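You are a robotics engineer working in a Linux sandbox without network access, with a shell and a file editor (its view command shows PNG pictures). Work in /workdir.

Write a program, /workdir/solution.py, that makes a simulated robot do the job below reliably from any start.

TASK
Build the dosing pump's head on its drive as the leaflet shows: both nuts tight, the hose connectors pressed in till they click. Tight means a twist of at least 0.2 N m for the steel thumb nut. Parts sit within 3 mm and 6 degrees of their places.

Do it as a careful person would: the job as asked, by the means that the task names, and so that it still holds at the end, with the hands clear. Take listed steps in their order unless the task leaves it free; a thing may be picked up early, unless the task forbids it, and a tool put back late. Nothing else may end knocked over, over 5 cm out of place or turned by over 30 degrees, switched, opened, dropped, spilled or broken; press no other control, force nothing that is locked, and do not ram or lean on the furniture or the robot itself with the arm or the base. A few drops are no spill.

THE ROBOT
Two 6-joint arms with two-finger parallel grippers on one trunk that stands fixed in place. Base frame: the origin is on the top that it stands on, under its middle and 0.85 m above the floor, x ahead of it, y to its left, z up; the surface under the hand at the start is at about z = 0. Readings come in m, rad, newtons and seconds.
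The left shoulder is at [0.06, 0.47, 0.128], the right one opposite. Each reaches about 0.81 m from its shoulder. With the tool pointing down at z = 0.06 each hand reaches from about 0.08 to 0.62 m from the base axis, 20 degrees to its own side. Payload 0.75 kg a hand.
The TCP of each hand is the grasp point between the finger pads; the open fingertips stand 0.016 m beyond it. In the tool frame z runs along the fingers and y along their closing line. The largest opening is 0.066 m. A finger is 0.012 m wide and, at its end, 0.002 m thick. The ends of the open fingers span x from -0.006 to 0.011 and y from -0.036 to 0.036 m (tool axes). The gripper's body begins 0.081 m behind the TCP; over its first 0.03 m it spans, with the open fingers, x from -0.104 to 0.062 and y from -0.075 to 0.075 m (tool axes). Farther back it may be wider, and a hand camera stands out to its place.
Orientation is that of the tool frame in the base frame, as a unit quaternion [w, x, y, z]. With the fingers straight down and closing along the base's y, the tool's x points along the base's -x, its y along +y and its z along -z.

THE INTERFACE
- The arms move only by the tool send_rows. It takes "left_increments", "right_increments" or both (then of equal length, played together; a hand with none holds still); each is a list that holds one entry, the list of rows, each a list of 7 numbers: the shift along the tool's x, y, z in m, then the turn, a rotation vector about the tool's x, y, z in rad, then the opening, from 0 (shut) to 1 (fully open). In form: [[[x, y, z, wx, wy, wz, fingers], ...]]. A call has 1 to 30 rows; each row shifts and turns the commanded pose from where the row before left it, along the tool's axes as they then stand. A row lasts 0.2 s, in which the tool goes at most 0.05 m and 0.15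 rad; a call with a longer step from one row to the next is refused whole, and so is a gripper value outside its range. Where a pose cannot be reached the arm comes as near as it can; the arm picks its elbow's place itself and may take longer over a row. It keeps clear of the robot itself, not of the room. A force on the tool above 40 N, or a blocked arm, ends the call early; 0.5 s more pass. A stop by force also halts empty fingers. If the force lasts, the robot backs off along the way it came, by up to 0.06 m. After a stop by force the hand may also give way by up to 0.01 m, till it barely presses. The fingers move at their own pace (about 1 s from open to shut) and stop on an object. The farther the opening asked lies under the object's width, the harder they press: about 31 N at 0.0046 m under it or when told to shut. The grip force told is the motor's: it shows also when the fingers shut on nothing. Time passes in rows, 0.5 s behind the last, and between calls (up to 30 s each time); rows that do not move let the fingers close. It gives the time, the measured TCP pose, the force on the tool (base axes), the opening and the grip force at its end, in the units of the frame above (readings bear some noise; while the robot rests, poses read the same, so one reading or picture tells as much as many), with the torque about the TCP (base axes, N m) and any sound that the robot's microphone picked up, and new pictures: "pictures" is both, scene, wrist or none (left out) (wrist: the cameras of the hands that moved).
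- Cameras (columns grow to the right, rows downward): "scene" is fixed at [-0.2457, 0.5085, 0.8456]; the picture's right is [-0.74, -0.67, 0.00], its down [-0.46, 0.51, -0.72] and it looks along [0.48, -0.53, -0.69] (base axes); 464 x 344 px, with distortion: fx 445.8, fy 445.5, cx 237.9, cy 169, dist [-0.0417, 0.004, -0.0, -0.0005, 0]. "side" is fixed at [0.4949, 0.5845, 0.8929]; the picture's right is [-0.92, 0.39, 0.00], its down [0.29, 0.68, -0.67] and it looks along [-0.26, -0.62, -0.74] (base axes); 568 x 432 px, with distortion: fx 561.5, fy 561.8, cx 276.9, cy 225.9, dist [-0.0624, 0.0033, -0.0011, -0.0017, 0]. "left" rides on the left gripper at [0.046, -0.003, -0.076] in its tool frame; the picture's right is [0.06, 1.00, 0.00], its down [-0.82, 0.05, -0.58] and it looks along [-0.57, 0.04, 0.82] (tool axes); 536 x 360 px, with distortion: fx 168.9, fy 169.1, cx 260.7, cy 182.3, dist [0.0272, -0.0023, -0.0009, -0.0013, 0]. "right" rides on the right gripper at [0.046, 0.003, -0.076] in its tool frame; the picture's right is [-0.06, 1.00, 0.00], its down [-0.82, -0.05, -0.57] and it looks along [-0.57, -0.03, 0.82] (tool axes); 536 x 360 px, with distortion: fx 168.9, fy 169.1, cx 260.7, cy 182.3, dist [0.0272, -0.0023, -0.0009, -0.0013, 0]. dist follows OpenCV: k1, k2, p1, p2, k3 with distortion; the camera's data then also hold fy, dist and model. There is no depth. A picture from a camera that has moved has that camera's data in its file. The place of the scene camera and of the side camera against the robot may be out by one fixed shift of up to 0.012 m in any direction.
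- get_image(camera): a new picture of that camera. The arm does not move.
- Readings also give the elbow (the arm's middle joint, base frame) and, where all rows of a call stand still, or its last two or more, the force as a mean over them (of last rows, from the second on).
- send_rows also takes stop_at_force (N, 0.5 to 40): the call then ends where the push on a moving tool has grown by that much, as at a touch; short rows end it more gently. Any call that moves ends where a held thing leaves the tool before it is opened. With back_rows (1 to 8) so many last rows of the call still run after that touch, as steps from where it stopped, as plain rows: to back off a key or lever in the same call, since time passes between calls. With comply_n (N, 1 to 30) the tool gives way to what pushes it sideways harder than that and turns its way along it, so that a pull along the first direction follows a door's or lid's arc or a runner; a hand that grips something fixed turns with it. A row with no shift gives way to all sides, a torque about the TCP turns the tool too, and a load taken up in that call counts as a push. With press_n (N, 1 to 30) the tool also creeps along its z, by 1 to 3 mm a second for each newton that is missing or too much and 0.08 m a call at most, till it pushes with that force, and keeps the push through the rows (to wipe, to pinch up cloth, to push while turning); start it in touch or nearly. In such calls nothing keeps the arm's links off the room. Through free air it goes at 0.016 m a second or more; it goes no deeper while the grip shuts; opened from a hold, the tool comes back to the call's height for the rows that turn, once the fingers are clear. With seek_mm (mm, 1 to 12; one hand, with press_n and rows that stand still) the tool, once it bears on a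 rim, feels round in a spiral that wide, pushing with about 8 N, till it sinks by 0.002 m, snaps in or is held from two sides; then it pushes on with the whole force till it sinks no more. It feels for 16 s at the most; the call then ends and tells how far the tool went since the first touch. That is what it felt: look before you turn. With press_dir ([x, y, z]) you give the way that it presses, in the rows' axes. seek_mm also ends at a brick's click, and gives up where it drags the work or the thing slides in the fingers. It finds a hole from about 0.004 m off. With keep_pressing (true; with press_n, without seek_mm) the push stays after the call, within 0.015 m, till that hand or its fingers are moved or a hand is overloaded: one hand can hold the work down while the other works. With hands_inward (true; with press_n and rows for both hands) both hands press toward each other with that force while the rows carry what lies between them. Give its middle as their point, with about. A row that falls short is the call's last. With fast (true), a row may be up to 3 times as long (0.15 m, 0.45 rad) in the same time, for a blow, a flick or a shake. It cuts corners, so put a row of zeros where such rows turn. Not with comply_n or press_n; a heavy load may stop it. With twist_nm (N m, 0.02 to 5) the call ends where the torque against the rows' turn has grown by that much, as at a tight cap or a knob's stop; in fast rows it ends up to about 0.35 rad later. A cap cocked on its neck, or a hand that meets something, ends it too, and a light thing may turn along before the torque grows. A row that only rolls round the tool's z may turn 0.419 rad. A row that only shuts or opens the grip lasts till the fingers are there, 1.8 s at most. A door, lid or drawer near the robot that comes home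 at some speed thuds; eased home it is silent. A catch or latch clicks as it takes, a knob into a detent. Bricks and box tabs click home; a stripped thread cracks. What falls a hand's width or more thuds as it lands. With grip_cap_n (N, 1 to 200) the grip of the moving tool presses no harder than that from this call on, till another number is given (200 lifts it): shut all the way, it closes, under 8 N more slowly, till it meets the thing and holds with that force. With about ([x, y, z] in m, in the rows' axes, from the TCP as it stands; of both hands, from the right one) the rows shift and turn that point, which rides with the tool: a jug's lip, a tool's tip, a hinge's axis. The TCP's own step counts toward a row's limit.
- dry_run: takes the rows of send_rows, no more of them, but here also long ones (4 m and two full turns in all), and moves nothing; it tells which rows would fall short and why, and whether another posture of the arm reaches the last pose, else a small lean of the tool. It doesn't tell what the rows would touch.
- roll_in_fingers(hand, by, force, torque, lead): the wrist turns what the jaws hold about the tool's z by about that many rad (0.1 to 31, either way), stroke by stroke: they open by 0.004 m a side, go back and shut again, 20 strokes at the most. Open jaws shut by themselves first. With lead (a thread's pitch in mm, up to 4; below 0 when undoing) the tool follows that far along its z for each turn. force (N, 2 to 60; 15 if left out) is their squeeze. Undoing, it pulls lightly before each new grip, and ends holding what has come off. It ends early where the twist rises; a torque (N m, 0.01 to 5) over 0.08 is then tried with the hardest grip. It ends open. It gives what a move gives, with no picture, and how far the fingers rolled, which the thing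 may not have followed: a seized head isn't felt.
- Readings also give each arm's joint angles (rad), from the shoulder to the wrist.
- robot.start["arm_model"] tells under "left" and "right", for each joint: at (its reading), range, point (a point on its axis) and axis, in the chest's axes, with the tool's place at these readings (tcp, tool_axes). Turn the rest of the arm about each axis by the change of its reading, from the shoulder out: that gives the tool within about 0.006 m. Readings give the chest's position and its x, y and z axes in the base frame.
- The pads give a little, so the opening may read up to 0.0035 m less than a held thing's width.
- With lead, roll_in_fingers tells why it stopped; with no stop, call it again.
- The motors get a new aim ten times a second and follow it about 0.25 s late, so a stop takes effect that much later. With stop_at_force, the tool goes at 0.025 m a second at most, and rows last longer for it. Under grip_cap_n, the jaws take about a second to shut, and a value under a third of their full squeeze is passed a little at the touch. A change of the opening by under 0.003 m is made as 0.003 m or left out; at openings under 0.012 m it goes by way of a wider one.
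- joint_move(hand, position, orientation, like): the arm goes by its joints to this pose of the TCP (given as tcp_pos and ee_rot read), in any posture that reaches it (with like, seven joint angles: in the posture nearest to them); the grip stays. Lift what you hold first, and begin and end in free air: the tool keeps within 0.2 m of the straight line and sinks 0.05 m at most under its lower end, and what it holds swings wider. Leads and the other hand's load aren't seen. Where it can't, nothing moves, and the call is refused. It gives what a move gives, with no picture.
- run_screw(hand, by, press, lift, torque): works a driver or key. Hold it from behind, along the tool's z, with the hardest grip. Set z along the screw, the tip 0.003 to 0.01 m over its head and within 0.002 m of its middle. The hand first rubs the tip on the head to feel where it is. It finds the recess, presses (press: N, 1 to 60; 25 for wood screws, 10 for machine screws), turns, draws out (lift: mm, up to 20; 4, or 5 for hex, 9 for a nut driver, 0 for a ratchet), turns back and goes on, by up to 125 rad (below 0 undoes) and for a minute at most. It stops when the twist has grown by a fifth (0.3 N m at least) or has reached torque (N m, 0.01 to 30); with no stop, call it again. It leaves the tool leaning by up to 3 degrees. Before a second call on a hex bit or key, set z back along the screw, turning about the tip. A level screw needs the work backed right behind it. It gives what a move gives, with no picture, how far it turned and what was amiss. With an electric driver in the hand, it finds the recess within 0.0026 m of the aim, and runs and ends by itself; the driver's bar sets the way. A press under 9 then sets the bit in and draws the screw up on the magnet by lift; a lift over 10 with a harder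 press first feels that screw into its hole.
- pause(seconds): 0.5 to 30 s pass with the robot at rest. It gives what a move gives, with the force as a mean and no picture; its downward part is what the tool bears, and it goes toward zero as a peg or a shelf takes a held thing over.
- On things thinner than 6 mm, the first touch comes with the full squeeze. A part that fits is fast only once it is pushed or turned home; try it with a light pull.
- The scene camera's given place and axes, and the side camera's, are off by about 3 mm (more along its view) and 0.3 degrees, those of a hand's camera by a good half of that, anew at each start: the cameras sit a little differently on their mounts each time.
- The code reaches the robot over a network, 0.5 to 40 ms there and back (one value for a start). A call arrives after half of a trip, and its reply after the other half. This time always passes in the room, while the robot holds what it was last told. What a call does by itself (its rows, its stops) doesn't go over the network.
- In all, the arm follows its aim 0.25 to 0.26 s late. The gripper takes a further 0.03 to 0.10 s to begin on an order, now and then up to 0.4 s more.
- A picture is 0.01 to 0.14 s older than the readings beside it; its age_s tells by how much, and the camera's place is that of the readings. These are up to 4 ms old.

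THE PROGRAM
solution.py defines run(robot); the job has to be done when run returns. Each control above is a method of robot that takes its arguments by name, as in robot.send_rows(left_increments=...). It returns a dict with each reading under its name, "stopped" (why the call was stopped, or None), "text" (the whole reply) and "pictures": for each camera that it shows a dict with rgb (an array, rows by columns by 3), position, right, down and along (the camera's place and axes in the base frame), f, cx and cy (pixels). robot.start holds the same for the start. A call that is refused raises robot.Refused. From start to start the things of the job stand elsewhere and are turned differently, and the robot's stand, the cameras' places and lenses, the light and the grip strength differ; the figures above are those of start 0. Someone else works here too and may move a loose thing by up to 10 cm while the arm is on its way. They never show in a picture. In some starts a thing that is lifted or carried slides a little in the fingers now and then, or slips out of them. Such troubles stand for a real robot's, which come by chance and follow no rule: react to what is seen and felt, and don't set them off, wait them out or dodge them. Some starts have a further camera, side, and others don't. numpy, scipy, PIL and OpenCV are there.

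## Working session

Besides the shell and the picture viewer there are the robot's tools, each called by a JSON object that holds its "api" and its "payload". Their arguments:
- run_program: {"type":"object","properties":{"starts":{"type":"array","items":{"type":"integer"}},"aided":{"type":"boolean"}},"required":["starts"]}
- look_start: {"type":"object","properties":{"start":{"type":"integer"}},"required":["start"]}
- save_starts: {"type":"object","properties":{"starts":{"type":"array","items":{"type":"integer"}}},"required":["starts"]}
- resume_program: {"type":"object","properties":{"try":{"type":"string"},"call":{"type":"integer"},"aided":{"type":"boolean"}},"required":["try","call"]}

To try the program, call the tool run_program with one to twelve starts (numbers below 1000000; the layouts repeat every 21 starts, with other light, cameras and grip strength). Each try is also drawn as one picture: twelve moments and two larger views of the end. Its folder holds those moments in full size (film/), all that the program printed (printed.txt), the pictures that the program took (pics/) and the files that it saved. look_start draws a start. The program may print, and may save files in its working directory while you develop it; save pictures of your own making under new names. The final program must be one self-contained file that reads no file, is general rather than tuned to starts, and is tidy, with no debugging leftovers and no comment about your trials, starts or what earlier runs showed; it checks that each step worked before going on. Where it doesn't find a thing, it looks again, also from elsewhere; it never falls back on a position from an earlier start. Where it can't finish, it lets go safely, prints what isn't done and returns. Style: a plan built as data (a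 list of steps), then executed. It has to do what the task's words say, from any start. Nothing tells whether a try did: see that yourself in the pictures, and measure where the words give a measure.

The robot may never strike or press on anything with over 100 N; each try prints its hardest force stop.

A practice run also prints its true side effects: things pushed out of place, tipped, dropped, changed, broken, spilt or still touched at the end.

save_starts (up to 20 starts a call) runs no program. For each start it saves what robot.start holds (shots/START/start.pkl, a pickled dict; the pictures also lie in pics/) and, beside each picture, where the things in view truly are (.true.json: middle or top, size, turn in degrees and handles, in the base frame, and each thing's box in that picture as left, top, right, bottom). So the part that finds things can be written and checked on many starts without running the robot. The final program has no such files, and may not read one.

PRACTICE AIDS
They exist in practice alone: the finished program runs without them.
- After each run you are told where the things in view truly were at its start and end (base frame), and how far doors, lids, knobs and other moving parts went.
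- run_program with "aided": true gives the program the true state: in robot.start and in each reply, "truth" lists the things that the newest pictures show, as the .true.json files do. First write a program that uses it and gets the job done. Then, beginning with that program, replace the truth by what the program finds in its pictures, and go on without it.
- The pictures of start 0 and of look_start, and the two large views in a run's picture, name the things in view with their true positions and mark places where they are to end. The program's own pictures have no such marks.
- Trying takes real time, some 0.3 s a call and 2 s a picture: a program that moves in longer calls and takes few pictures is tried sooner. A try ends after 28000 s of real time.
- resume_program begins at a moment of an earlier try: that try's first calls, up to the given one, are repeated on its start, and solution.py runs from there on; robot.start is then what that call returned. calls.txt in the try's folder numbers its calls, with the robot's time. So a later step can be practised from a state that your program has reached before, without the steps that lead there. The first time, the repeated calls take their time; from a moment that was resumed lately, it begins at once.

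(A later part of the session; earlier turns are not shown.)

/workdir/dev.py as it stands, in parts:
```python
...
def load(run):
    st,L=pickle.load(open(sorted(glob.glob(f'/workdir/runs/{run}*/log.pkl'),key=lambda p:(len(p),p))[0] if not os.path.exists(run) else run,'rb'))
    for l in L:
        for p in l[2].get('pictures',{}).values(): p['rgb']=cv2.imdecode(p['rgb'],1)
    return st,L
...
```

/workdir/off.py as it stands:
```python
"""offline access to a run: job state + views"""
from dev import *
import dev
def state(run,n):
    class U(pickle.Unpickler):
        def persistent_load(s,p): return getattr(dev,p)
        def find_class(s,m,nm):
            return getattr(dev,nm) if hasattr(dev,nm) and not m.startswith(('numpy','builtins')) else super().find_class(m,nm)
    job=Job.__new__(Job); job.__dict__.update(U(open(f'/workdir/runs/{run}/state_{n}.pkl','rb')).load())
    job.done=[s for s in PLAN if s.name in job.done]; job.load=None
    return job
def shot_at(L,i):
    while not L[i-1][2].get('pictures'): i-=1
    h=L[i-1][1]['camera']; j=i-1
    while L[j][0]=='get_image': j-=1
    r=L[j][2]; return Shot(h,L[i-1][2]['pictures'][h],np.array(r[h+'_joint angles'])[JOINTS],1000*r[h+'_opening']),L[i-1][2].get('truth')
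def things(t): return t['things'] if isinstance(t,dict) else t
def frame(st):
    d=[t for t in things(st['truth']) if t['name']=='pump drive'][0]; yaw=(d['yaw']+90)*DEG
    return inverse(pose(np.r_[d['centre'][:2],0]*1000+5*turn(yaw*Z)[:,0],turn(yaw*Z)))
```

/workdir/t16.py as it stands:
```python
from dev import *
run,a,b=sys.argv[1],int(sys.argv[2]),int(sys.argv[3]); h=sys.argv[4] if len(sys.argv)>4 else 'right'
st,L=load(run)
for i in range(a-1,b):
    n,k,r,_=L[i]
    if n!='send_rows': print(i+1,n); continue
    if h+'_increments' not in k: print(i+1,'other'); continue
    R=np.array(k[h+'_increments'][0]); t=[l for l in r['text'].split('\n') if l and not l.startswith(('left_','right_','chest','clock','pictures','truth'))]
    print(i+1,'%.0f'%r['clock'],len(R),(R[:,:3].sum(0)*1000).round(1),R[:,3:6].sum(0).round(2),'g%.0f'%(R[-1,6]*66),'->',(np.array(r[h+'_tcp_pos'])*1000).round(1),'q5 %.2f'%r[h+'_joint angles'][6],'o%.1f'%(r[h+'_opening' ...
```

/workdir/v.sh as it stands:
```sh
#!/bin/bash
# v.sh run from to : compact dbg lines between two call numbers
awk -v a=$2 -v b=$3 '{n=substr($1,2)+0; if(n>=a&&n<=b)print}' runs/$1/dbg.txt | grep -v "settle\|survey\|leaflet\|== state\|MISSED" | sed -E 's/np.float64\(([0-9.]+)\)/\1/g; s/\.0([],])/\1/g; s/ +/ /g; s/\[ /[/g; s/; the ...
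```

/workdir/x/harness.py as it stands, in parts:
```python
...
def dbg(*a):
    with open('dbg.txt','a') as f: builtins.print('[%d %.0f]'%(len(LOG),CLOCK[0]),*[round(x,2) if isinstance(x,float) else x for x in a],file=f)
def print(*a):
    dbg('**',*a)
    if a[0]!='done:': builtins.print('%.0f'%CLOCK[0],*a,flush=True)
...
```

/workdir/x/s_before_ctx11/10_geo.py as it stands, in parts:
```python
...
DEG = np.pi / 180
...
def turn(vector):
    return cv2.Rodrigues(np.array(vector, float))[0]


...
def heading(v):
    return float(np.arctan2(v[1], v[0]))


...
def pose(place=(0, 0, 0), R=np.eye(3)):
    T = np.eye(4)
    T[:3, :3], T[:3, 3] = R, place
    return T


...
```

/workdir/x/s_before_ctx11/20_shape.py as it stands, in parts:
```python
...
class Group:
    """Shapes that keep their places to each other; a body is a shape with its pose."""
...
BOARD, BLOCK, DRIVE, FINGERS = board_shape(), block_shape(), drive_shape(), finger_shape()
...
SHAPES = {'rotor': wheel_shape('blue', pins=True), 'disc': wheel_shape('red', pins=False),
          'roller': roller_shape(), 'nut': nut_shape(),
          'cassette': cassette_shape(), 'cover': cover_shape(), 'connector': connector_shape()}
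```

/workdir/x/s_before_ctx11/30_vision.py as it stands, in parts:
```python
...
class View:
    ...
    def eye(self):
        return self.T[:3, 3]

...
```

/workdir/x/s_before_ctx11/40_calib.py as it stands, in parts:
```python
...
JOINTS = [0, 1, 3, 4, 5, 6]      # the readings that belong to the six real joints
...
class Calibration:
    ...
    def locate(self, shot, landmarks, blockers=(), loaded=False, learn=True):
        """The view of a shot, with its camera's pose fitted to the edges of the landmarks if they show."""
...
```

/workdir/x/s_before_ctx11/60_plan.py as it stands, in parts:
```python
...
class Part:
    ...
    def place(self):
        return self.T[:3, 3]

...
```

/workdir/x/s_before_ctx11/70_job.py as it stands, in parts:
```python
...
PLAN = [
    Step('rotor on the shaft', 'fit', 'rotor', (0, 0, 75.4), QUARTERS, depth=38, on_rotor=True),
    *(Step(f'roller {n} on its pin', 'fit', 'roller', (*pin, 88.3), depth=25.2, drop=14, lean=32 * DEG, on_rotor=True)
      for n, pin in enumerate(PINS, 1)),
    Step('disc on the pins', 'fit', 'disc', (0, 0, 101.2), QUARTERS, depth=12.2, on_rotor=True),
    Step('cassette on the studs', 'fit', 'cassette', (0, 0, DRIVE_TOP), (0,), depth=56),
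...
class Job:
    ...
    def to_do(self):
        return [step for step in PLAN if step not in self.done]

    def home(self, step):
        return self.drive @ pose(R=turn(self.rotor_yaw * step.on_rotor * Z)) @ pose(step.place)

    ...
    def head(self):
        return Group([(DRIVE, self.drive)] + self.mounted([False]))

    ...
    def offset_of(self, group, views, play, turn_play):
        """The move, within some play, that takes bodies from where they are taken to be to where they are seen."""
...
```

```bash
cd /workdir && cat > t33.py <<'EOF'
from off import *
run,n,a,b=sys.argv[1],int(sys.argv[2]),int(sys.argv[3]),int(sys.argv[4])
job=state(run,n); st,L=load(run); F=frame(st)
if len(job.done)<9: job.done=PLAN[:9]
job.loose=[p for p in job.loose if p.kind!='nut' or p.place[2]<60 and abs(p.place[1])>300]
FIX=Group([(BOARD,np.eye(4)),(BLOCK,np.eye(4))]); step=job.to_do[0]; maybe=SHAPES['nut'],job.home(step)
tr=''
for i in range(a,b):
    t=L[i][2].get('truth')
    if t:
        d=[x for x in things(t) if x['name']=='pump drive']
        if d: d=d[0]; yaw=(d['yaw']+90)*DEG; T=F@pose(np.r_[d['centre'][:2],0]*1000+5*turn(yaw*Z)[:,0],turn(yaw*Z)); tr=f'{T[:2,3].round(0)} {heading(T[:3,0])/DEG:.0f}'
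    if L[i][0]!='get_image': continue
    shot=shot_at(L,i+1)[0]; t0=time.time()
    v=job.calibration.locate(shot,FIX,job.head.bodies+[maybe]+[p.body for p in job.loose],learn=False)
    off=job.offset_of(job.head,[v],4,.06)
    if off is not None:
        m=off@job.drive; job.drive=pose((*m[:2,3],0),turn(heading(m[:3,0])*Z))
    v2=job.calibration.locate(shot,job.landmarks,[maybe],learn=False); n1=job.note
    job.offset_of(job.head,[v2],1.5,.03)
    print(i+1,f'{v.score:.2f}/{v.count}',n1.split()[1],job.drive[:2,3].round(1),round(heading(job.drive[:3,0])/DEG,1),'true',tr,f'| {v2.score:.2f}',job.note,f'{time.time()-t0:.2f}s')
EOF
python3 t33.py 031_start61 8 302 440 2>&1 | sed -E 's/ +/ /g; s/\[ /[/g'
```

```text
304 0.95/73 0.75/176 [-0.7 -0.9] -0.3 true [0. 0.] 0 | 0.86 holder 0.78/174 [0. -0. 0.1] 0.0 0.08s
306 0.92/70 0.73/171 [-0.7 -1.1] -0.4 true [0. 0.] 0 | 0.83 holder 0.75/171 [0. -0. 0.1] 0.0 0.08s
314 0.93/74 0.77/186 [0.1 -2.3] -1.3 true [1. -2.] -1 | 0.86 holder 0.78/186 [0. -0. 0.1] 0.0 0.08s
316 0.90/65 0.74/170 [0.1 -2.2] -1.4 true [1. -2.] -1 | 0.83 holder 0.75/172 [-0. -0. 0.1] 0.0 0.08s
324 0.90/70 0.75/185 [0.9 -3.4] -2.5 true [2. -3.] -3 | 0.83 holder 0.76/184 [-0. 0. 0.1] 0.1 0.08s
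326 0.91/75 0.73/168 [1. -3.7] -2.6 true [2. -3.] -3 | 0.83 holder 0.75/169 [0. -0. 0.1] 0.1 0.08s
328 0.92/71 0.72/170 [1. -3.3] -2.6 true [2. -3.] -3 | 0.82 holder 0.72/172 [0. -0. 0.1] 0.0 0.08s
335 0.93/71 0.75/178 [1.2 -3.7] -2.5 true [2. -3.] -3 | 0.85 holder 0.76/178 [0.1 0. 0.2] 0.1 0.08s
337 0.92/70 0.73/174 [1. -3.3] -2.6 true [2. -3.] -3 | 0.83 holder 0.75/176 [0. -0. 0.2] 0.1 0.08s
339 0.94/63 0.72/179 [1.1 -3.2] -2.6 true [2. -3.] -3 | 0.83 holder 0.75/178 [0. 0. 0.2] 0.1 0.08s
341 0.92/76 0.73/172 [1.1 -3.5] -2.6 true [2. -3.] -3 | 0.84 holder 0.75/172 [0.1 0. 0.1] 0.1 0.08s
348 0.91/73 0.73/176 [1.1 -3.7] -2.6 true [2. -3.] -3 | 0.83 holder 0.75/176 [0.1 -0. 0.2] 0.1 0.08s
355 0.92/68 0.74/175 [1.1 -3.7] -2.7 true [2. -3.] -3 | 0.84 holder 0.77/176 [0.1 0. 0.2] 0.1 0.08s
357 0.94/68 0.75/179 [1.1 -3.8] -2.7 true [2. -3.] -3 | 0.85 holder 0.77/178 [0.1 -0. 0.2] 0.1 0.08s
359 0.92/70 0.74/179 [0.9 -3.1] -2.7 true [2. -3.] -3 | 0.84 holder 0.76/179 [0. 0. 0.1] 0.1 0.08s
361 0.93/71 0.74/166 [1.2 -3.4] -2.7 true [2. -3.] -3 | 0.85 holder 0.76/166 [0. -0. 0.1] 0.1 0.08s
363 0.93/72 0.74/174 [1.2 -3.6] -2.7 true [2. -3.] -3 | 0.85 holder 0.76/174 [0.1 0. 0.2] 0.1 0.08s
370 0.94/76 0.72/172 [1. -3.5] -2.7 true [2. -3.] -3 | 0.83 holder 0.74/172 [0.1 -0. 0.2] 0.0 0.08s
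377 0.98/101 0.64/136 [1.5 -3.2] -2.4 true [2. -3.] -3 | 0.82 holder 0.64/136 [0.1 -0.1 0. ] -0.0 0.07s
379 0.98/103 0.68/136 [1.4 -3. ] -2.4 true [2. -3.] -3 | 0.85 holder 0.71/132 [0. -0. 0.1] 0.0 0.07s
381 0.97/103 0.69/133 [1.5 -3.1] -2.4 true [2. -3.] -3 | 0.85 holder 0.69/133 [0.1 -0. 0. ] 0.0 0.07s
383 0.97/102 0.66/131 [1.3 -2.9] -2.4 true [2. -3.] -3 | 0.84 holder 0.66/131 [0.1 -0.1 0. ] -0.0 0.07s
385 0.97/101 0.67/132 [1.3 -2.9] -2.4 true [2. -3.] -3 | 0.84 holder 0.68/132 [0. 0. 0.1] 0.1 0.07s
394 0.69/73 0.73/135 [1.1 -3.1] -2.2 true [2. -3.] -3 | 0.77 holder 0.74/135 [0.1 0. -0. ] -0.0 0.07s
396 0.74/73 0.73/139 [1.4 -3. ] -2.4 true [2. -3.] -3 | 0.78 holder 0.74/139 [0. 0. 0.1] 0.1 0.07s
398 0.75/73 0.72/136 [1.3 -3.1] -2.3 true [2. -3.] -3 | 0.78 holder 0.73/136 [0.1 0. 0. ] 0.0 0.07s
407 0.77/44 0.74/149 [1.5 -3.4] -2.6 true [2. -3.] -3 | 0.81 holder 0.76/150 [-0. 0.1 0.1] 0.2 0.07s
416 0.62/43 0.74/133 [1.4 -3.7] -2.4 true [2. -3.] -3 | 0.77 holder 0.74/133 [-0. -0. 0.] 0.0 0.07s
418 0.63/43 0.76/132 [1.6 -3.9] -2.7 true [2. -3.] -3 | 0.79 holder 0.77/132 [-0.1 0.1 0.1] 0.2 0.07s
427 0.63/44 0.73/125 [2.2 -5.5] -4.0 true [3. -5.] -4 | 0.77 holder 0.73/125 [-0. -0. 0.] 0.0 0.07s
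429 0.62/43 0.75/132 [2.2 -5.5] -4.0 true [3. -5.] -4 | 0.78 holder 0.75/132 [-0. -0. 0.] 0.0 0.07s
438 0.90/112 0.13/165 [2.2 -5.5] -4.0 true [15. 0.] 3 | 0.44 holder 0.14/163 [0. -0.1 -0. ] 0.4 0.08s
440 0.93/105 0.15/167 [2.2 -5.5] -4.0 true [15. 0.] 3 | 0.43 holder 0.13/163 [-0.1 -0.3 0. ] 0.4 0.08s
```

```bash
cd /workdir && grep -n '!!' runs/031_start54/dbg.txt runs/031_start74/dbg.txt | grep -v "torque grew" | cut -c1-260
```

```text
runs/031_start54/dbg.txt:306:[1271 646]    !! stops so far: 1, the hardest at 41 N | stopped in row 3 (right hand): the force on the tool passed its limit at 41 N (the readings are from after the 
runs/031_start54/dbg.txt:354:[1597 790]    !! heard: snap | stops so far: 1, the hardest at 41 N
runs/031_start54/dbg.txt:400:[2071 884]    !! heard: snap | stops so far: 1, the hardest at 41 N
runs/031_start74/dbg.txt:136:[235 195]    !! stops so far: 1, the hardest at 40 N | stopped in row 7 (right hand): the force on the tool passed its limit at 40 N (the readings are from after the 
runs/031_start74/dbg.txt:345:[1101 709]    !! heard: snap | stops so far: 1, the hardest at 40 N
runs/031_start74/dbg.txt:400:[1655 811]    !! heard: snap | stops so far: 1, the hardest at 40 N
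```

```bash
cd /workdir && ./v.sh 031_start54 560 1275 190 | tail -22; python3 t16.py 031_start54 1255 1275 | grep -v "get_image\|dry_run" | sed -E 's/ +/ /g; s/\[ /[/g; s/right joints.*//' | cut -c1-200; echo; ./v.sh 031_start74 200 240 190 | tail -14; python3 t16.py 031_start74 225 240 | grep -v "get_image\|dry_run" | sed -E 's/ +/ /g; s/\[ /[/g; s/right joints.*//' | cut -c1-200
```

```text
[1242 622] gripped 12.4 33.1
[1244 624] load 0.72 fit 0.89/18 [-1.2 -0. -0.3] [-0.2 0. -0.3] at [-9.9 -136.2 44.5] TRUE-est [-0.3 -1.1 0.5] tilt 91/92
[1248 629] load 0.99 h1.00/5 fit 0.76/16 [0.1 -0. -0. ] [0.1 -0.2 0.1] at [-94.7 -278.6 50. ] TRUE-est [1.4 1.3 -0. ] tilt 1/0
[1250 631] load 0.81 h0.40/6 fit 0.69/17 [0.1 0. -0. ] [-0. -0.2 -0. ] at [-95.2 -279. 42. ] TRUE-est [0.9 0.7 -0. ] tilt 1/0
[1252 632] load 0.83 h0.91/5 fit 0.69/18 [0.3 -0.1 -0. ] [0. -1.7 0. ] at [-95. -280.1 37.5] TRUE-est [0.7 1.8 0.5] tilt 1/1
[1252 632] tap (0, 0) sunk 0.75 off [-0. -0.7] [1.4, 0.8, 23.6]
[1254 633] load 0.94 h0.26/5 fit 0.72/18 [0.4 -0.1 -0. ] [-0. -1.6 -0. ] at [-95.1 -279.6 45.7] TRUE-est [1.7 1.3 0.3] tilt 2/1
[1256 634] load 0.93 h0.98/5 fit 0.71/18 [0.3 -0.1 -0. ] [0. -2. 0.] at [-94.9 -279.4 43.8] TRUE-est [1.6 1.2 0.2] tilt 1/1
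[1258 636] load 0.76 h0.20/5 fit 0.25/17 [-0.3 -0. -0.1] [0. -0.3 0. ] at [-95.7 -280. 36. ] TRUE-est [1.3 1.7 2. ] tilt 7/2
[1258 636] slid 0.87 [0.4 -0. -0.8] -10 TRUE-est [1.6 2. 1. ] tilt 7/8
[1258 636] tap (0, 0) sunk 1.33 off [-0.9 -0.9] [0.4, 1.6, 24.4]
[1260 638] load 0.93 h0.17/6 fit 0.87/23 [0.1 -0. -0. ] [0.1 -0.5 0.2] at [-96.1 -279.9 43.3] TRUE-est [1.7 1.6 0.7] tilt 8/8
[1262 639] load 0.98 h0.49/14 fit 0.80/23 [0.2 -0. -0. ] [-0.1 -0.9 -0.2] at [-94.1 -280.3 43.7] TRUE-est [1.8 2.1 0.3] tilt 1/1
[1264 640] load 0.92 h0.57/12 fit 0.82/23 [0.3 -0.1 0. ] [0.1 -0.1 0.2] at [-93.8 -278.8 43.2] TRUE-est [1.4 1.6 -0.2] tilt 1/1
[1266 642] load 0.76 h0.58/12 fit 0.41/20 [0.2 0.2 -0. ] [0.2 -0.7 0.6] at [-96.5 -281.1 36.7] TRUE-est [2.2 1.8 1.3] tilt 6/0
[1266 642] slid 0.87 [0.4 -0. -0.4] -8 TRUE-est [2.1 2. 1. ] tilt 6/7
[1266 642] tap (0.7, 0) sunk 1.29 off [-1.4 -1.9] [4.2, 3.8, 19.2]
[1268 643] load 0.99 h0.54/15 fit 0.94/21 [0. 0.1 0. ] [0. 0.5 0.1] at [-96.6 -281.9 44.8] TRUE-est [1.3 1.6 0.2] tilt 6/7
[1270 644] load 1.0 h1.00/15 fit 0.62/21 [0. 0.1 0. ] [-0. 0.4 -0.2] at [-93.9 -279.3 49.8] TRUE-est [1.5 2.1 0.2] tilt 0/1
[1271 646] !! stops so far: 1, the hardest at 41 N | stopped in row 3 (right hand): the force on the tool passed its limit at 41 N (the readings are from after the 
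[1271 646] ** setback: the right arm was stopped (stopped in row 3 (right hand): the force on the tool passed its limit at 41 N (the readings are from after the stop)
[1273 647] load 1.0 fit 0.95/21 [0.2 -0. 0. ] [0.1 0.4 0.2] at [-91.9 -277.4 81.9] TRUE-est [0.4 1.2 1.1] tilt 0/1
1255 634 2 [-6.2 0.2 5.5] [-0. 0.02 -0. ] g0 -> [222.4 -328.7 59.3] q5 -0.05 o12.4 F [-4.6, -3.8, 2.2] T [-0.21, 0.19, 0.03] 
1257 636 5 [-7.2 0.1 12.1] [-0.01 0.02 0. ] g0 -> [221.8 -329. 52. ] q5 -0.06 o12.4 F [0.4, 1.6, 24.4] T [-0.15, 0.02, 0.01] 
1259 638 3 [12.8 0.7 -15.6] [0. -0.02 -0. ] g0 -> [221.7 -329.4 57.9] q5 -0.06 o12.4 F [0.6, 0.3, -6.3] T [0.19, -0.18, -0.07] 
1261 639 4 [-6.7 -2.2 2.2] [-0. 0.16 0. ] g0 -> [225.3 -327.5 57.3] q5 -0.06 o12.4 F [-5.1, -4.1, 0.9] T [0.2, -0.16, -0.06] 
1263 640 2 [-1.3 2.1 0.2] [0.01 0.01 0. ] g0 -> [225.6 -326.2 56.3] q5 -0.06 o12.4 F [-6.1, -5.7, -0.1] T [0.23, -0.17, -0.07] 
1265 642 4 [-8.8 -1. 11.3] [-0.01 -0.01 -0.01] g0 -> [223.3 -328.6 50.1] q5 -0.06 o12.4 F [4.2, 3.8, 19.2] T [-0.31, 0.23, 0.05] 
1267 643 3 [15.5 0.8 -13.1] [0. -0.01 -0. ] g0 -> [223.1 -329.5 57.6] q5 -0.07 o12.4 F [1.0, 1.2, -4.4] T [0.2, -0.21, -0.01] 
1269 644 3 [-8.1 1. 1.9] [0. 0.14 0.01] g0 -> [226.5 -325.9 61.8] q5 -0.05 o12.4 F [-10.3, -8.8, 20.4] T [1.85, -1.84, -0.27] 
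1271 646 3 [-4.4 1.4 7.6] [-0.01 0.02 -0.01] g0 -> [226.5 -325.8 61.8] q5 -0.05 o12.4 F [-1.8, -1.0, 1.7] T [0.48, -0.63, 0.07] 
1272 647 4 [31.6 0.6 -20.2] [0. -0.03 -0. ] g0 -> [227.1 -325. 94.2] q5 -0.05 o12.4 F [-0.7, 0.7, -6.2] T [0.24, -0.17, -0.09] 

[222 180] load 0.74 h0.61/25 fit 0.81/80 [-0. 0. 0.] [-0.3 0.5 0. ] at [-0.4 0.1 101.5] TRUE-est [0.4 -0.1 0.5] tilt 1/0
[225 183] on seat disc 0.84/84@100.9 0.82/85@101.2 0.62/87@103.1 0.20/104@113.1 [-0.2 0.2 100.9] 0.19
[225 183] rotor h0.76/118 4.46
[225 183] ** done: disc on the pins
[225 183] == route cassette on the studs [34.8 200. 8.1] [('right', 5.1, [0, 0, 70], 35)] dry 56
[227 188] refit 0.95 0.85/153 [-0.3 0.8 0.3] [-0.1 -0.2 0.2]
[229 189] refit 1.0 0.65/125 [0.1 -0.5 -0.2] [-0. 0. 0.1]
[229 189] grip miss [-2.1 -2.4 -0.3] -0.3 TRUE-est [0.7 -0.7 0.3] tilt 0/0
[231 190] refit 1.0 0.70/117 [-0.1 -0.2 0. ] [-0.2 0. 0.2]
[231 190] grip miss [-0.6 0.9 0.3] -1.0 TRUE-est [0.8 -0.7 0.3] tilt 0/0
[232 191] gripped 11.6 27.7
[234 193] load 1.0 fit 0.68/113 [0.6 -0.1 -0.4] [-0.6 0.3 -0.3] at [37.8 197.2 32.6] TRUE-est [0.6 -0.1 -0.2] tilt 1/1
[235 195] !! stops so far: 1, the hardest at 40 N | stopped in row 7 (right hand): the force on the tool passed its limit at 40 N (the readings are from after the 
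[235 195] ** setback: the right arm was stopped (stopped in row 7 (right hand): the force on the tool passed its limit at 40 N (the readings are from after the stop)
226 188 14 [-110.5 -64.9 112.7] [-0.04 -0.57 -0.19] g24 -> [403.3 98.8 93. ] q5 -0.79 o23.9 F [-7.0, -9.2, 0.8] T [-0.22, 0.03, 0.07] 
228 189 5 [-0.6 6.8 32.5] [-0.01 0.02 -0. ] g24 -> [399.9 115.4 66.3] q5 -0.75 o23.9 F [-10.7, -15.1, -0.3] T [0.12, -0.01, -0.03] 
230 190 3 [0.9 -6. -1.5] [0.01 -0. 0. ] g24 -> [403.3 116.2 67.9] q5 -0.75 o23.9 F [-11.8, -14.6, -1.0] T [0.23, -0.11, -0.08] 
232 191 1 [0. 0. 0.] [0. 0. 0.] g0 -> [403.5 117. 67.7] q5 -0.75 o11.6 F [4.8, 6.9, 5.3] T [-0.41, 0.14, 0.16] 
233 193 5 [-17.1 -1.6 -24.6] [0. 0. 0.] g0 -> [405.8 115.9 92.1] q5 -0.71 o11.6 F [-13.1, -18.4, -3.2] T [0.21, -0.19, -0.06] 
235 195 19 [100.7 38. -201.5] [-0. 0. 0.01] g0 -> [397.3 106.3 102.4] q5 -0.71 o11.6 F [-11.5, -14.8, -5.0] T [0.2, -0.14, -0.06] 
236 197 6 [6. -3.7 32.9] [0.03 -0.06 0. ] g0 -> [402.6 120.1 76.5] q5 -0.76 o11.6 F [-2.3, -7.0, -0.6] T [-0.16, -0.01, 0.1] 
237 198 1 [-15.2 -4. -17.5] [0.02 -0.03 -0.02] g22 -> [402.6 121.4 78.8] q5 -0.75 o21.6 F [1.6, 2.8, -4.2] T [-0.02, 0.11, 0.01] 
238 199 5 [-20.3 -2.7 -26.1] [-0. 0. 0.02] g22 -> [403.6 124.2 134.5] q5 -0.70 o21.6 F [-10.4, -15.5, -3.4] T [0.21, -0.06, -0.04] 
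239 205 27 [419. -336.4 -315.4] [0.48 0.6 1.49] g22 -> [336. -443.6 272.6] q5 0.07 o21.6 F [6.1, 0.5, 3.4] T [0.09, -0.24, 0.05] 
240 other
```

```bash
cd /workdir && python3 - <<'EOF'
from dev import *
st,L=load('031_start74')
for i in range(224,240):
    n,k,r,_=L[i]
    if n=='send_rows' and 'right_increments' in k: print(i+1,np.array(r['right_joint angles'])[JOINTS],r['right_force'])
R=np.array(L[234][1]['right_increments'][0]); print((R[:,:3]*1000).round(1))
print(L[234][2]['text'][:600])
print([ (t['name']) for t in (st['truth']['things'] if isinstance(st['truth'],dict) else st['truth'])])
EOF
sed -n 1,400p s/60_plan.py | grep -n "def plan_travel" -A62; python3 t15.py 031_start54:1250,1256,1262,1270 cols=2 s=1.5
```

```text
226 [ 0.93  0.85  0.8   0.39  0.98 -0.79] [-7.0, -9.2, 0.8]
228 [ 0.95  0.95  0.7   0.37  0.99 -0.75] [-10.7, -15.1, -0.3]
230 [ 0.95  0.97  0.66  0.36  1.01 -0.75] [-11.8, -14.6, -1.0]
232 [ 0.95  0.97  0.67  0.36  1.   -0.75] [4.8, 6.9, 5.3]
233 [ 0.95  0.99  0.54  0.34  1.12 -0.71] [-13.1, -18.4, -3.2]
235 [ 0.95  0.95  0.56  0.33  1.18 -0.71] [-11.5, -14.8, -5.0]
236 [ 0.96  0.96  0.65  0.36  1.01 -0.76] [-2.3, -7.0, -0.6]
237 [ 0.96  0.96  0.65  0.36  1.01 -0.75] [1.6, 2.8, -4.2]
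238 [ 0.96  0.95  0.49  0.35  1.13 -0.7 ] [-10.4, -15.5, -3.4]
239 [ 0.11 -0.28  1.72 -0.02  1.67  0.07] [6.1, 0.5, 3.4]
[[-15.7   0.4 -25.7]
 [ -4.9   0.9  -9.6]
 [ -4.8   1.   -9.6]
 [ -4.7   1.1  -9.7]
 [ -4.6   1.2  -9.7]
 [ -4.5   1.2  -9.7]
 [ -4.4   1.3  -9.8]
 [ -4.3   1.4  -9.8]
 [ -4.2   1.5  -9.8]
 [  7.2  -3.4  -7.5]
 [  7.   -1.9 -10.2]
 [ 11.3  -1.3 -14.4]
 [ 17.6   0.8 -19.2]
 [ 26.    5.4 -23.2]
 [ 34.1  11.8 -24. ]
 [ 36.6  16.5 -19.6]
 [ 10.1  -0.3  16.3]
 [  2.1   0.2   2.9]
 [  0.7   0.1   1. ]]
clock: 195.1
left_tcp_pos: [0.3253, 0.4443, 0.2675]
left_ee_rot: [-0.005, -0.001, 1.0, 0.0]
left_force: [1.7, -0.3, -0.1]
left_wrist_torque: [0.01, 0.0, 0.03]
left_opening: 0.0659
left_grasp_force: 0.1
left_joint angles: [0.096, -0.291, 0.0, 1.747, 0.0, 1.698, 0.098]
left_elbow: [0.0311, 0.4731, 0.4321]
right_tcp_pos: [0.3973, 0.1063, 0.1024]
right_ee_rot: [-0.2, 0.691, -0.668, -0.19]
right_force: [-11.5, -14.8, -5.0]
right_wrist_torque: [0.2, -0.14, -0.06]
right_opening: 0.0116
right_grasp_force: 27.6
right_joint angles: [0.951, 0.949, 0.0, 0.562, 0.333, 1.176, -0.712]
right_elbow: [0.2218, -
['pump drive', 'pump rotor', 'pump roller', 'pump roller', 'pump roller', 'pump roller', 'rotor disc', 'tube cassette', 'pump cover', 'steel thumb nut', 'hose connector', 'steel thumb nut', 'hose connector', 'water bottle cap', 'small beaker', 'lab beaker']
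317:def plan_travel(arm, goal, opening, bodies, load):
318-    """A path to the goal's posture that goes as high as it must to keep clear, while the fingers take the opening."""
319-    def raised(q, height):
320-        while arm.tool_at(q)[2, 3] < height and q[1] > -1.2:
321-            q = q - [0, .04, .02 * (q[2] > FOLDED), 0, -.03 * (q[4] < 1.9), 0]
322-        return q
323-
324-    def room(q, fingers_moving):
325-        widths = np.linspace(opening, arm.opening, 1 + fingers_moving * round(abs(opening - arm.opening) / 20))
326-        return min(clearances(arm, q, width, bodies, load).min() for width in widths)
327-
328-    def wanted(q):
329-        """Near either end of the way, less room has to do."""
330-        return min(20, *(least + .25 * length(arm.tool_at(q)[:3, 3] - place) for place, least in ends))
331-
332-    start, options = arm.q, []
333-    ends = [(arm.tool_at(q)[:3, 3], room(q, q is start) - 2) for q in (start, goal)]
334-    for height in (0, 90, 130, 170, 210, 250, 300):
335-        up, over = raised(start, height), raised(goal, height)
336-        path = [q for a, b in ((start, up), (up, over), (over, goal)) if a is not b for q in arm.sweep(b, a)]
337-        postures = [q for a, b in zip([start] + path, path) for q in np.linspace(a, b, 4)[1:]]
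338-        rooms = np.array([room(q, i < 21) for i, q in enumerate(postures)])
339-        lack = length(np.maximum([wanted(q) for q in postures] - rooms, 0))
340-        if rooms.min() > min(1, *(least - 2 for _, least in ends)) and arm.stays_clear(path):
341-            options.append((lack, path))
342-            if lack < 1:
343-                break
344-    if not options:
345-        raise Failed('there is no clear way for the hand')
346-    lack, path = min(options, key=lambda option: option[0])
347-    if lack >= 1: dbg('   tight way', lack, len(options), [round(e[1]) for e in ends])  #D
348-    return path
```

View /workdir/v/a.png

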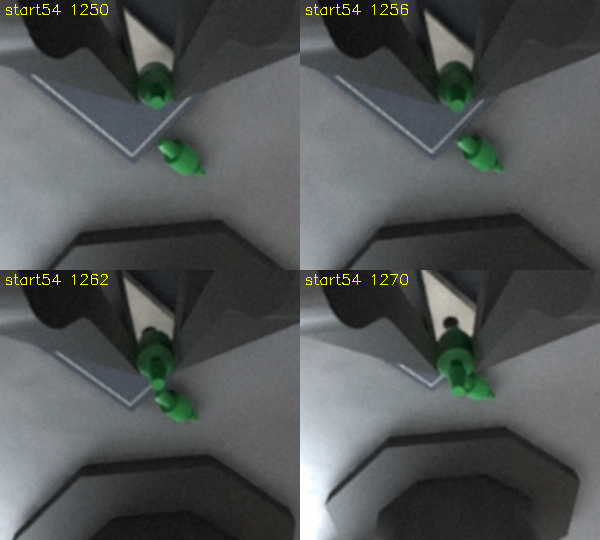

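```bash
cd /workdir && cat > t34.py <<'EOF'
import re,sys,glob,collections
stat=collections.defaultdict(list)
for d in sorted(sum((glob.glob(f'runs/{r}_start*') for r in sys.argv[1:]),[])):
    key=None; taps=[]
    def flush():
        if key and taps: stat[key].append((d.split('start')[1],taps[:]))
    for l in open(d+'/dbg.txt'):
        m=re.search(r"== route (\w+).*?\[\('(\w+)', [^,]*, \[([-\d.]+), ([-\d.]+), ([-\d.]+)\], (\d+)\)",l)
        if m:
            flush(); taps=[]; k=m[1]
            if k=='connector': k+=' block' if float(m[4])<-200 and 25<float(m[5])<40 else ' port' if float(m[5])>100 else ' table'
            elif float(m[5])<60: k+=' stop'
            key=k
        m=re.search(r'tap .* sunk ([-\d.]+) off .*, ([-\d.]+)\]',l)
        if m: taps.append((float(m[1]),float(m[2])))
    flush()
for k,v in stat.items():
    print(k,len(v),'taps',sorted(collections.Counter(len(t) for _,t in v).items()),'| miss forces',[round(f) for _,t in v for s,f in t[:-1]], '| last sunk',sorted(round(t[-1][0],1) for _,t in v)[:6])
EOF
python3 t34.py 029 031
```

```text
rotor 24 taps [(1, 22), (2, 1), (3, 1)] | miss forces [3, 8, 13] | last sunk [5.2, 5.2, 5.8, 5.9, 6.0, 6.1]
roller 96 taps [(1, 86), (2, 9), (3, 1)] | miss forces [12, 14, 4, 4, 5, 10, 14, 14, 11, 12, 16] | last sunk [0.2, 4.6, 4.6, 4.9, 5.2, 5.2]
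disc 23 taps [(1, 20), (2, 1), (3, 2)] | miss forces [13, 0, 12, 12, 5] | last sunk [4.5, 4.9, 5.2, 5.6, 5.6, 5.8]
cassette 23 taps [(1, 15), (2, 4), (4, 4)] | miss forces [3, 3, 3, 4, 7, 10, 5, 5, -2, 5, 10, 1, 0, 1, 6, 5] | last sunk [3.0, 3.4, 3.8, 3.8, 5.1, 5.6]
cover 23 taps [(1, 16), (2, 5), (3, 1), (14, 1)] | miss forces [14, 8, 11, 6, 14, 7, 11, 4, 9, 11, 8, 9, 10, 11, 10, 9, 12, 4, 6, 6] | last sunk [2.6, 3.5, 4.0, 5.0, 5.3, 5.7]
nut 44 taps [(1, 40), (2, 4)] | miss forces [3, 8, 16, 5] | last sunk [3.4, 3.9, 4.0, 4.1, 4.3, 4.4]
connector block 43 taps [(1, 35), (2, 4), (3, 4)] | miss forces [25, 4, 4, 24, 24, 23, 24, 27, 25, 4, 27, 25] | last sunk [-0.3, 0.7, 1.3, 5.4, 5.6, 5.8]
connector port 40 taps [(1, 28), (2, 9), (3, 1), (4, 1), (10, 1)] | miss forces [16, 16, 16, 5, 5, 6, 8, 15, 8, 14, 6, 5, 6, 18, 19, 5, 16, 8, 19, 14, 5, 16, 5] | last sunk [3.0, 3.3, 3.3, 3.4, 3.4, 3.4]
```

```bash
cd /workdir && cat >> t34.py <<'EOF'
for k,v in stat.items():
    for s,t in v:
        if len(t)>3 or t[-1][0]<2.9: print(k,s,t)
EOF
python3 t34.py 029 031 | tail -n +9 | cut -c1-250; grep -h "setback" runs/031_start*/dbg.txt | cut -c1-120; cat s/60_plan.py | sed -n 1,140p
```

```text
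roller 54 [(-0.22, 12.1), (0.24, 14.7)]
cassette 50 [(0.94, 3.4), (0.11, 3.0), (0.89, 2.8), (3.8, 0.5)]
cassette 52 [(2.37, 3.7), (-0.66, 7.1), (-0.42, 10.3), (6.8, 0.3)]
cassette 65 [(-0.5, -1.8), (1.25, 4.6), (0.81, 10.0), (9.42, 1.3)]
cassette 67 [(1.46, 0.7), (1.05, 0.4), (-1.87, 1.2), (8.63, 0.5)]
cover 77 [(2.61, 10.6), (5.88, 3.5), (2.74, 9.0), (2.53, 10.7), (2.61, 8.1), (2.85, 8.6), (2.88, 9.8), (2.51, 10.7), (2.91, 10.4), (2.89, 9.1), (2.95, 12.0), (2.61, 3.5), (2.75, 6.3), (2.61, 10.9)]
connector block 54 [(0.75, 23.6), (1.33, 24.4), (1.29, 19.2)]
connector block 61 [(0.27, 22.8), (-0.67, 23.5), (-0.31, 26.1)]
connector block 61 [(-0.36, 27.4), (-0.11, 25.4), (0.67, 23.1)]
connector port 52 [(0.22, 16.5), (-1.59, 15.9), (0.9, 5.4), (0.87, 5.4), (0.54, 5.5), (2.65, 8.2), (0.72, 15.0), (2.89, 7.6), (0.7, 14.2), (3.92, 9.4)]
connector port 66 [(1.74, 6.1), (-0.49, 18.4), (-0.36, 18.6), (3.66, 9.1)]
[1271 646] ** setback: the right arm was stopped (stopped in row 3 (right hand): the force on the tool passed its limit 
[268 264] ** setback: the nut does not sit in its place
[441 490] ** setback: the right arm was stopped (stopped in row 6 (right hand): the arm was blocked (hand on something o
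[476 529] ** setback: the drive is not where it was
[922 852] ** setback: the right arm was stopped (out of reach)
[1278 974] ** setback: the right arm was stopped (stopped in row 5 (right hand): the force on the tool passed its limit 
[536 471] ** setback: the nut does not sit in its place
[235 195] ** setback: the right arm was stopped (stopped in row 7 (right hand): the force on the tool passed its limit a


# ---------------------------------------------------------------------------------- planning

FINGER_END, PAD_MIDDLE, PAD_HALF_WIDTH = 18.0, 1.0, 6.0     # in the tool frame
SIGHT = np.array([-.44, 0, .9])                             # from the camera to the pads
APPROACH = 32.0                 # the straight stretch before a grip
HOVER = 24.0                    # the straight stretch before a carried part meets its seat
STEEPEST = 52 * DEG             # the most that the tool leans
EASY, HANDLING = 7.0, 4.0       # costs: of a transfer that leaves nothing to wish, and of gripping once more
ANY_YAW = range(0, 360, 15)
OTHER_END = pose(R=turn(np.pi * Y))


@dataclass(eq=False)
class Part:
    kind: str
    T: np.ndarray
    merit: float = 1.0      # how well it was seen

    @property
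    def shape(self):
        return SHAPES[self.kind]

    @property
    def body(self):
        return self.shape, self.T

    @property
    def place(self):
        return self.T[:3, 3]

    @property
    def tilt(self):
        return angle(self.T[:3, 2], Z)

    @property
    def lying(self):
        return self.kind in ROUND and .4 < self.tilt < np.pi - .4


@dataclass(frozen=True)
class Handle:
    """Where a kind of part is held."""
    centre: tuple       # in the part's frame
    width: float
    dip: float          # how far the fingers' ends may reach below the centre
    play: float         # room beside each finger as it comes down
    yaws: tuple         # of the tool about the part's axis, in degrees
    tilts: tuple        # of the tool about its closing line, either way, in degrees
    skew: float = 0.0   # how far the closing line is from square to the part's axis, in degrees

    @property
    def opening(self):
        return self.width + 2 * self.play


ROUND = ('roller', 'nut', 'connector')
ROUND_TILTS = (0, 7, 15, 30, 42, 45, 48, 60, 75, 82, 90, 98, 105, 120, 132, 135, 138)
HANDLES = {'rotor': Handle((0, 0, 0), 56, 3, 5, ANY_YAW, (0, 12, 24)),
           'disc': Handle((0, 0, 0), 56, 3, 5, ANY_YAW, (0, 12, 24)),
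           'roller': Handle((0, 0, 0), 16, 5, 4.5, ANY_YAW, ROUND_TILTS),
           'nut': Handle((0, 0, 2), 25.4, 7, 4.5, ANY_YAW, ROUND_TILTS),
           'cassette': Handle((44, 0, 49), 12, 7, 6, (90, 270), (0, 12, 22, 28, 35)),
           'cover': Handle((0, 0, 19), 18.2, 8, 6, ANY_YAW, (0, 12, 22, 30)),
           'connector': Handle((0, 0, -2), 13.6, 3, 4.5, ANY_YAW, ROUND_TILTS)}
LYING_HANDLES = HANDLES | {'connector': replace(HANDLES['connector'], dip=5)}
# A round part that lies can also be held by its two ends; yaws and tilts then count from the upright.
END_HANDLES = {kind: Handle((0, 0, 0), width, 5, 4, (90, 270), (0, 5, 10, 14, 20, 30))
               for kind, width in zip(ROUND, (17, 16, 36))}
# If neither will do, it is gripped askew. It turns in the fingers then, but can be laid elsewhere.
SKEW_HANDLES = {kind: [replace(LYING_HANDLES[kind], play=3 + skew / 6, skew=skew, tilts=(0, 5, 10, 14, 18, 25, 35),
                               yaws=(skew, -skew, 180 + skew, 180 - skew)) for skew in (15, 30, 45, 60, 72)]
                for kind in ROUND}
# Grips for cramped places: by how much the pads are set off sideways and upward, and what that costs.
CRAMPED = [(-3, 0, 3), (3, 0, 3), (0, 3, 3)]


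@dataclass(eq=False)
class Seat:
    """A place to which a part can be taken."""
    poses: list             # in which the part may sit there
    depth: float = 0.0      # how far above the seat the part begins to engage
    drop: float = 0.0       # how far above the seat it is let go, to slide down by itself
    lean: float = STEEPEST  # the most that the tool may lean there
    holder: object = None   # the shape against which the part is lined up

    def holds(self, part):
        """Whether the part is engaged here."""
        off = part.place - self.poses[0][:3, 3]
        return length(off[:2]) < 2.5 and -9 < off[2] < self.depth + 2


def turned_poses(kind, T, yaws):
    """T turned about the upright by each of the yaws; a roller may also stand on its other end."""
    ends = (np.eye(4), OTHER_END) if kind == 'roller' else (np.eye(4),)
    return [nudged(T, np.r_[0, 0, 0, yaw * DEG * Z]) @ end for end in ends for yaw in yaws]


@dataclass
class Transfer:
    """A way to carry a part to a seat in one grip."""
    arm: Arm
    handle: Handle
    grip: np.ndarray        # the tool's pose in the part's frame
    seat: Seat
    goal: np.ndarray        # the part's pose on the seat
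    cost: float


@cache
def hand_points(opening):
    """Points on the hand in the tool frame, and the room that each of them needs."""
    def block(low, high, step):
        grid = np.array(list(product(*(np.linspace(a, b, int((b - a) / step) + 2) for a, b in zip(low, high)))))
        return grid[(np.isclose(grid, low) | np.isclose(grid, high)).any(1)]

    finger = []
    for back in (0, 4, 8, 13, 18, 24, 31, 39, 47, 55, 63, 74, 86):
        share = min(back / 63, 1)
        finger.append(block((-5 - 23 * share, opening / 2 + 8 * share, FINGER_END - back),
                            (7 + 25 * share, opening / 2 + 3 + 29 * share, FINGER_END - back), 4 + 6 * share))
    finger = np.unique(np.vstack(finger), axis=0)
    points = np.vstack([finger, finger * [1, -1, 1],
                        block((-25, -75, -106), (25, 75, -81), 14),         # rail
                        block((25, -14, -100), (62, 14, -66), 12),          # camera
                        block((-104, -22, -145), (-25, 22, -98), 16),       # bracket
                        block((-35, -32, -215), (35, 32, -106), 24)])       # motors
    return points, np.interp(FINGER_END - points[:, 2], (0, 20, 100), (.8, 2, 5))


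def room_shape():
    """The furniture round the work, in the base frame."""
    s = Shape()
    s.box((228, -1000, 0), (590, -535, 170))                # instrument
    s.box((130, 335, 0), (620, 600, 115))                   # glassware
    s.box((440, 335, 0), (620, 600, 185))
    s.post((0, 0), 52, 0, 600)                              # pole
    for y in (-470, 470):                                   # the arms' feet
        s.post((60, y), 104, 0, 80)
```

```bash
cd /workdir && sed -n 140,316p s/60_plan.py; ./v.sh 029_start52 0 99999 150 | grep -n "tap" | tail -14; ./v.sh 029_start77 0 99999 170 | grep -B2 -A1 "tap (0, 0) sunk 5.88"
```

```text
        s.post((60, y), 104, 0, 80)
        s.post((60, y), 60, 0, 170)
    return s


def table_shape():
    s = Shape()
    s.box((-1200, -1200, -100), (1200, 1200, 0))
    return s


def leaflet_shape():
    """The leaning sheet: x runs along its foot, y up the sheet and z out of its face."""
    s = Shape()
    s.border(rectangle(210, 148.5, y=148.5), 0, Z, None, 'bright', [30, 20], trim=6, outward=1e-3)
    s.box((-214, -4, -100), (214, 300, 0))
    return s


ROOM, TABLE, LEAFLET = room_shape(), table_shape(), leaflet_shape()
LEANING_BACK = turn(27 * DEG * Y) @ np.array([[0, 0, -1], [-1, 0, 0], [0, 1, 0]])


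def gaps(points, needed, bodies, far=24.0):
    """For each body, the least room that the points have beyond what they need."""
    least = np.full(len(bodies), far)
    for i, (shape, T) in enumerate(bodies):
        local, reach = apply(inverse(T), points), (far + needed)[:, None]
        near = ((local > shape.bounds[0] - reach) & (local < shape.bounds[1] + reach)).all(1)
        if near.any():
            least[i] = min(far, (shape.distance(local[near]) - needed[near]).min())
    return least


def clearances(arm, q, opening, bodies, load=np.zeros((0, 3))):
    """The room to spare between each body and the arm at readings q, with its load's points."""
    tool, _, joints = arm.calibration.links(arm.hand, q)
    points, needed = hand_points(round(opening))
    points = np.vstack([apply(tool, np.vstack([points, load])), np.linspace(joints[2], joints[4], 8)])
    return gaps(points, np.r_[needed, np.zeros(len(load)), np.full(8, 45)], bodies)


def posture_cost(q):
    """Grows as the waist or the elbow nears an end, and as the wrist straightens or nears the end of its roll."""
    arm = 70 * max(q[0] - 1.28, 0) + 8 * max(.7 - q[2], 0) + 3 * max(q[2] - 2.5, 0)
    return arm + 4 * max(.6 - q[4], 0) + 3 * max(abs(q[5]) - 2.3, 0) + .2 * abs(q[5]) + .3 * abs(q[3])


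def levelled(T):
    """The pose of a round part, turned about its own axis so that its y is level."""
    z = T[:3, 2]
    y = unit(np.cross(Z, z))
    return pose(T[:3, 3], straightened([np.cross(y, z), y, z]))


def grips(part):
    """Handles, poses of the tool in the part's frame and their costs; the cheapest come first."""
    side, found = (LYING_HANDLES if part.lying else HANDLES)[part.kind], []
    ways = [(side, (0, 180) if part.lying else side.yaws, np.eye(3), 0)]
    if part.lying:
        ways += [(handle, handle.yaws, turn(-np.pi / 2 * Y), 7 + handle.skew / 20 if handle.skew else 2)
                 for handle in (END_HANDLES[part.kind], *SKEW_HANDLES[part.kind])]
    for handle, yaws, frame, fee in ways:
        for tilt, yaw in product({*handle.tilts, *np.negative(handle.tilts)}, yaws):
            R = frame @ facing(yaw * DEG, tilt * DEG)
            axes = part.T[:3, :3] @ R
            lean, standing = angle(axes[:, 2], -Z), abs(wrap(tilt * DEG, np.pi))
            if lean > STEEPEST or abs(axes[2, 1]) > .35:
                continue
            slant = max(standing * (standing < STEEPEST), lean * part.lying)    # of the fingers against the ground
            end_on = part.lying and abs(R[2] @ SIGHT) > .87                     # as the camera would see it
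            for aside, up, cost in [(0, 0, 0)] + CRAMPED * bool(part.kind in ROUND and handle is side and lean < .55):
                beyond = (handle.dip - up - PAD_HALF_WIDTH * np.sin(slant)) / np.cos(slant)
                place = handle.centre - R @ [PAD_MIDDLE + aside, 0, FINGER_END - beyond]
                found.append((handle, pose(place, R), fee + cost + end_on + slant / (15 * DEG)))
    return sorted(found, key=lambda grip: grip[2])


def stops(kind, lying):
    """Seats on the board at which a part can be set down to be gripped anew."""
    if kind == 'connector' and not lying:
        return [Seat(turned_poses(kind, pose((*hole, BLOCK_TOP + 8.3)), ANY_YAW), depth=10, drop=1.5,
                     holder=Group([(BLOCK, np.eye(4))]))
                for hole in BLOCK_HOLES]
    rest = next(rest for rest in RESTS[kind] if rest.tilt == 90 * lying)
    spots = [pose((x, y, BOARD_TOP + rest.height), rest.axes(0))
             for y in (-135, 135, -190, 190, -245, 245) for x in (-10, -70, 50)]
    if lying or kind == 'cassette':
        return [Seat(turned_poses(kind, spot, [yaw])) for spot in spots for yaw in range(0, 360, 45)]
    return [Seat(turned_poses(kind, spot, range(0, 360, 30))) for spot in spots]


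class Planner:
    """Finds grips and routes for one part among the other bodies, shunning tool poses at which it has failed."""

    def __init__(self, arms, bodies, shunned):
        self.arms, self.bodies, self.shunned, self.known, self.grips = arms, bodies, shunned, {}, cache(grips)

    def stance(self, arm, tool, away, opening, bound):
        """The cost of taking up the tool pose from a place that is shifted by away; infinite if it can't be."""
        key = (arm.hand, opening, *np.round(tool[:3, 3], 1), *np.round(np.r_[tool[:3, :3].ravel(), away], 2))
            self.known[key] = self._stance(arm, tool, away, opening)
        cost, approach = self.known[key]
        if approach and cost < bound:
            self.known[key] = cost if arm.stays_clear(approach) else np.inf, None
        return self.known[key][0]

    def _stance(self, arm, tool, away, opening):
        q = arm.solve(tool)
        outer = None if q is None else arm.solve(shifted(tool, away), q, margin=.05)
        if outer is None or (inner := clearances(arm, q, opening, self.bodies)).min() < 0:
            return np.inf, None
        way = min(clearances(arm, p, opening, self.bodies).min() for p in ((q + outer) / 2, outer))
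        beneath = (TABLE, BLOCK, BOARD) if ground(apply(tool, FINGER_END * Z)) else (TABLE,)
        if (room := min((inner + [6 * (shape in beneath) for shape, _ in self.bodies]).min(), way)) < 0:
            return np.inf, None
        failures = sum(length(twist_to(tool, T) * [1, 1, 1, 50, 50, 50]) < 20 for T in self.shunned)
        unfolded = np.r_[outer[:2], min(outer[2], FOLDED - .3), outer[3:]]
        approach = [*np.linspace(arm.q, unfolded, 12)[1:], *np.linspace(unfolded, outer, 6)[1:], q]
        cost = max(posture_cost(q), posture_cost(outer)) + 12 / (2 + room) + 2 * failures
        return cost, approach if q[2] > FOLDED else None

    def direct(self, part, seat):
        """The cheapest route of one transfer, or None."""
        best, bound, goals, away = None, np.inf, np.array(seat.poses), (seat.depth - seat.drop + HOVER) * Z
        for (handle, grip, cost), arm in product(self.grips(part), self.arms):
            if cost + 1 >= bound:
                break
            up = goals[:, 2] @ grip
            fitting = (up[:, 2] < -np.cos(seat.lean)) & (abs(up[:, 1]) < .1)
            if not fitting.any():
                continue
            pick = part.T @ grip
            cost += self.stance(arm, pick, -APPROACH * pick[:3, 2], handle.opening, bound - cost)
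            for goal in goals[fitting & (cost < bound)]:
                put = shifted(goal, seat.drop * Z) @ grip
                total = cost + .2 * angle(pick[:3, 0], put[:3, 0])
                if total < bound:
                    total += self.stance(arm, put, away, handle.opening, bound + 1 - total)
                    if total < bound + 1:
                        best, bound = Transfer(arm, handle, grip, seat, goal, total), total - 1
        return best and [best]

    def is_free(self, kind, seat):
        points = apply(seat.poses[0], np.vstack([SHAPES[kind].skin, HANDLES[kind].centre]))
        room = gaps(points, np.zeros(len(points)), self.bodies)
        return (room > [-1 - seat.depth if shape in (TABLE, BOARD, BLOCK) else 12 for shape, _ in self.bodies]).all()

    def by_way_of(self, part, seats, onward):
        """Up to three routes that lead to one of the seats, and from there on as onward plans them."""
        firsts = (self.direct(part, seat) for seat in seats if self.is_free(part.kind, seat))
        routes = (first + rest for first in firsts if first and (rest := onward(Part(part.kind, first[0].goal))))
        return list(islice(routes, 3))

    def route(self, part, seat):
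        """The cheapest transfers that take the part to the seat: at once, or stood up, or first laid anew."""
        def cheapest(routes):
            return min(filter(None, routes), key=route_cost, default=None)

        def stood(part):
            return cheapest(self.by_way_of(part, stops(part.kind, False), lambda part: self.direct(part, seat)))

        if part.lying:
            part.T = levelled(part.T)
        best = self.direct(part, seat)
        if route_cost(best) > EASY + HANDLING:
            best = cheapest([best, stood(part)])
        if part.kind in ROUND and route_cost(best) > 2.5 * (EASY + HANDLING):
            best = cheapest([best, *self.by_way_of(part, stops(part.kind, True), stood)])
        return best


def route_cost(route):
    return sum(transfer.cost + HANDLING for transfer in route) if route else np.inf


326:[1268 736] tap (0, 0) sunk -1.04 off [-1.4 -0.8] [0.7, 0.4, 24.8]
332:[1278 741] tap (0, 0) sunk 6.0 off [-0.4 -0.3] [2.3, 1.6, 3.7]
345:[1362 760] tap (0, 0) sunk 3.29 off [-0.1 -0. ] [-0.1, -0.4, 8.7]
388:[1729 831] tap (0, 0) sunk 7.49 off [0.1 -0.4] [-0.8, -0.4, 3.5]
402:[1814 854] tap (0, 0) sunk 0.22 off [1.2 0.3] [1.5, 1.4, 16.5]
408:[1824 859] tap (0, 0) sunk -1.59 off [1.3 -0.1] [2.7, 3.1, 15.9]
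412:[1830 863] tap (0.7, 0) sunk 0.9 off [-0.6 0. ] [4.7, 7.4, 5.4]
416:[1836 867] tap (-0.7, 0) sunk 0.87 off [-0.8 -0.1] [4, 7.9, 5.4]
420:[1842 871] tap (0, 0.7) sunk 0.54 off [0.6 0.5] [5.5, 7.8, 5.5]
425:[1848 875] tap (0, -0.7) sunk 2.65 off [1.6 1.3] [2.5, 3.8, 8.2]
431:[1858 881] tap (1, 1) sunk 0.72 off [0.7 1.6] [0.6, 1, 15]
437:[1868 887] tap (-1, -1) sunk 2.89 off [-0.6 0.2] [-1, -0.3, 7.6]
442:[1876 892] tap (1, -1) sunk 0.7 off [2.3 -0. ] [-0.4, 2.6, 14.2]
447:[1884 897] tap (-1, 1) sunk 3.92 off [-0.5 0.2] [0.2, 0.9, 9.4]
[373 355] load 0.87 h0.89/83 fit 0.42/56 [-0.1 -0. 0. ] [0.5 0.4 0.3] at [1. 3. 120.1] TRUE-est [-1. -4. 3.1] tilt 1/0
[373 355] slid 0.43 [0.1 0. -0.2] 1 TRUE-est [-0.9 -3.7 2.9] tilt 1/0
[373 355] tap (0, 0) sunk 5.88 off [1. 3.] [1.7, 1.4, 3.5]
[375 356] load 0.88 h0.92/79 fit 0.35/63 [-0. 0. -0.1] [0.6 0.3 0. ] at [0.7 3. 127.9] TRUE-est [-0.6 -3.9 3.3] tilt 1/0
```

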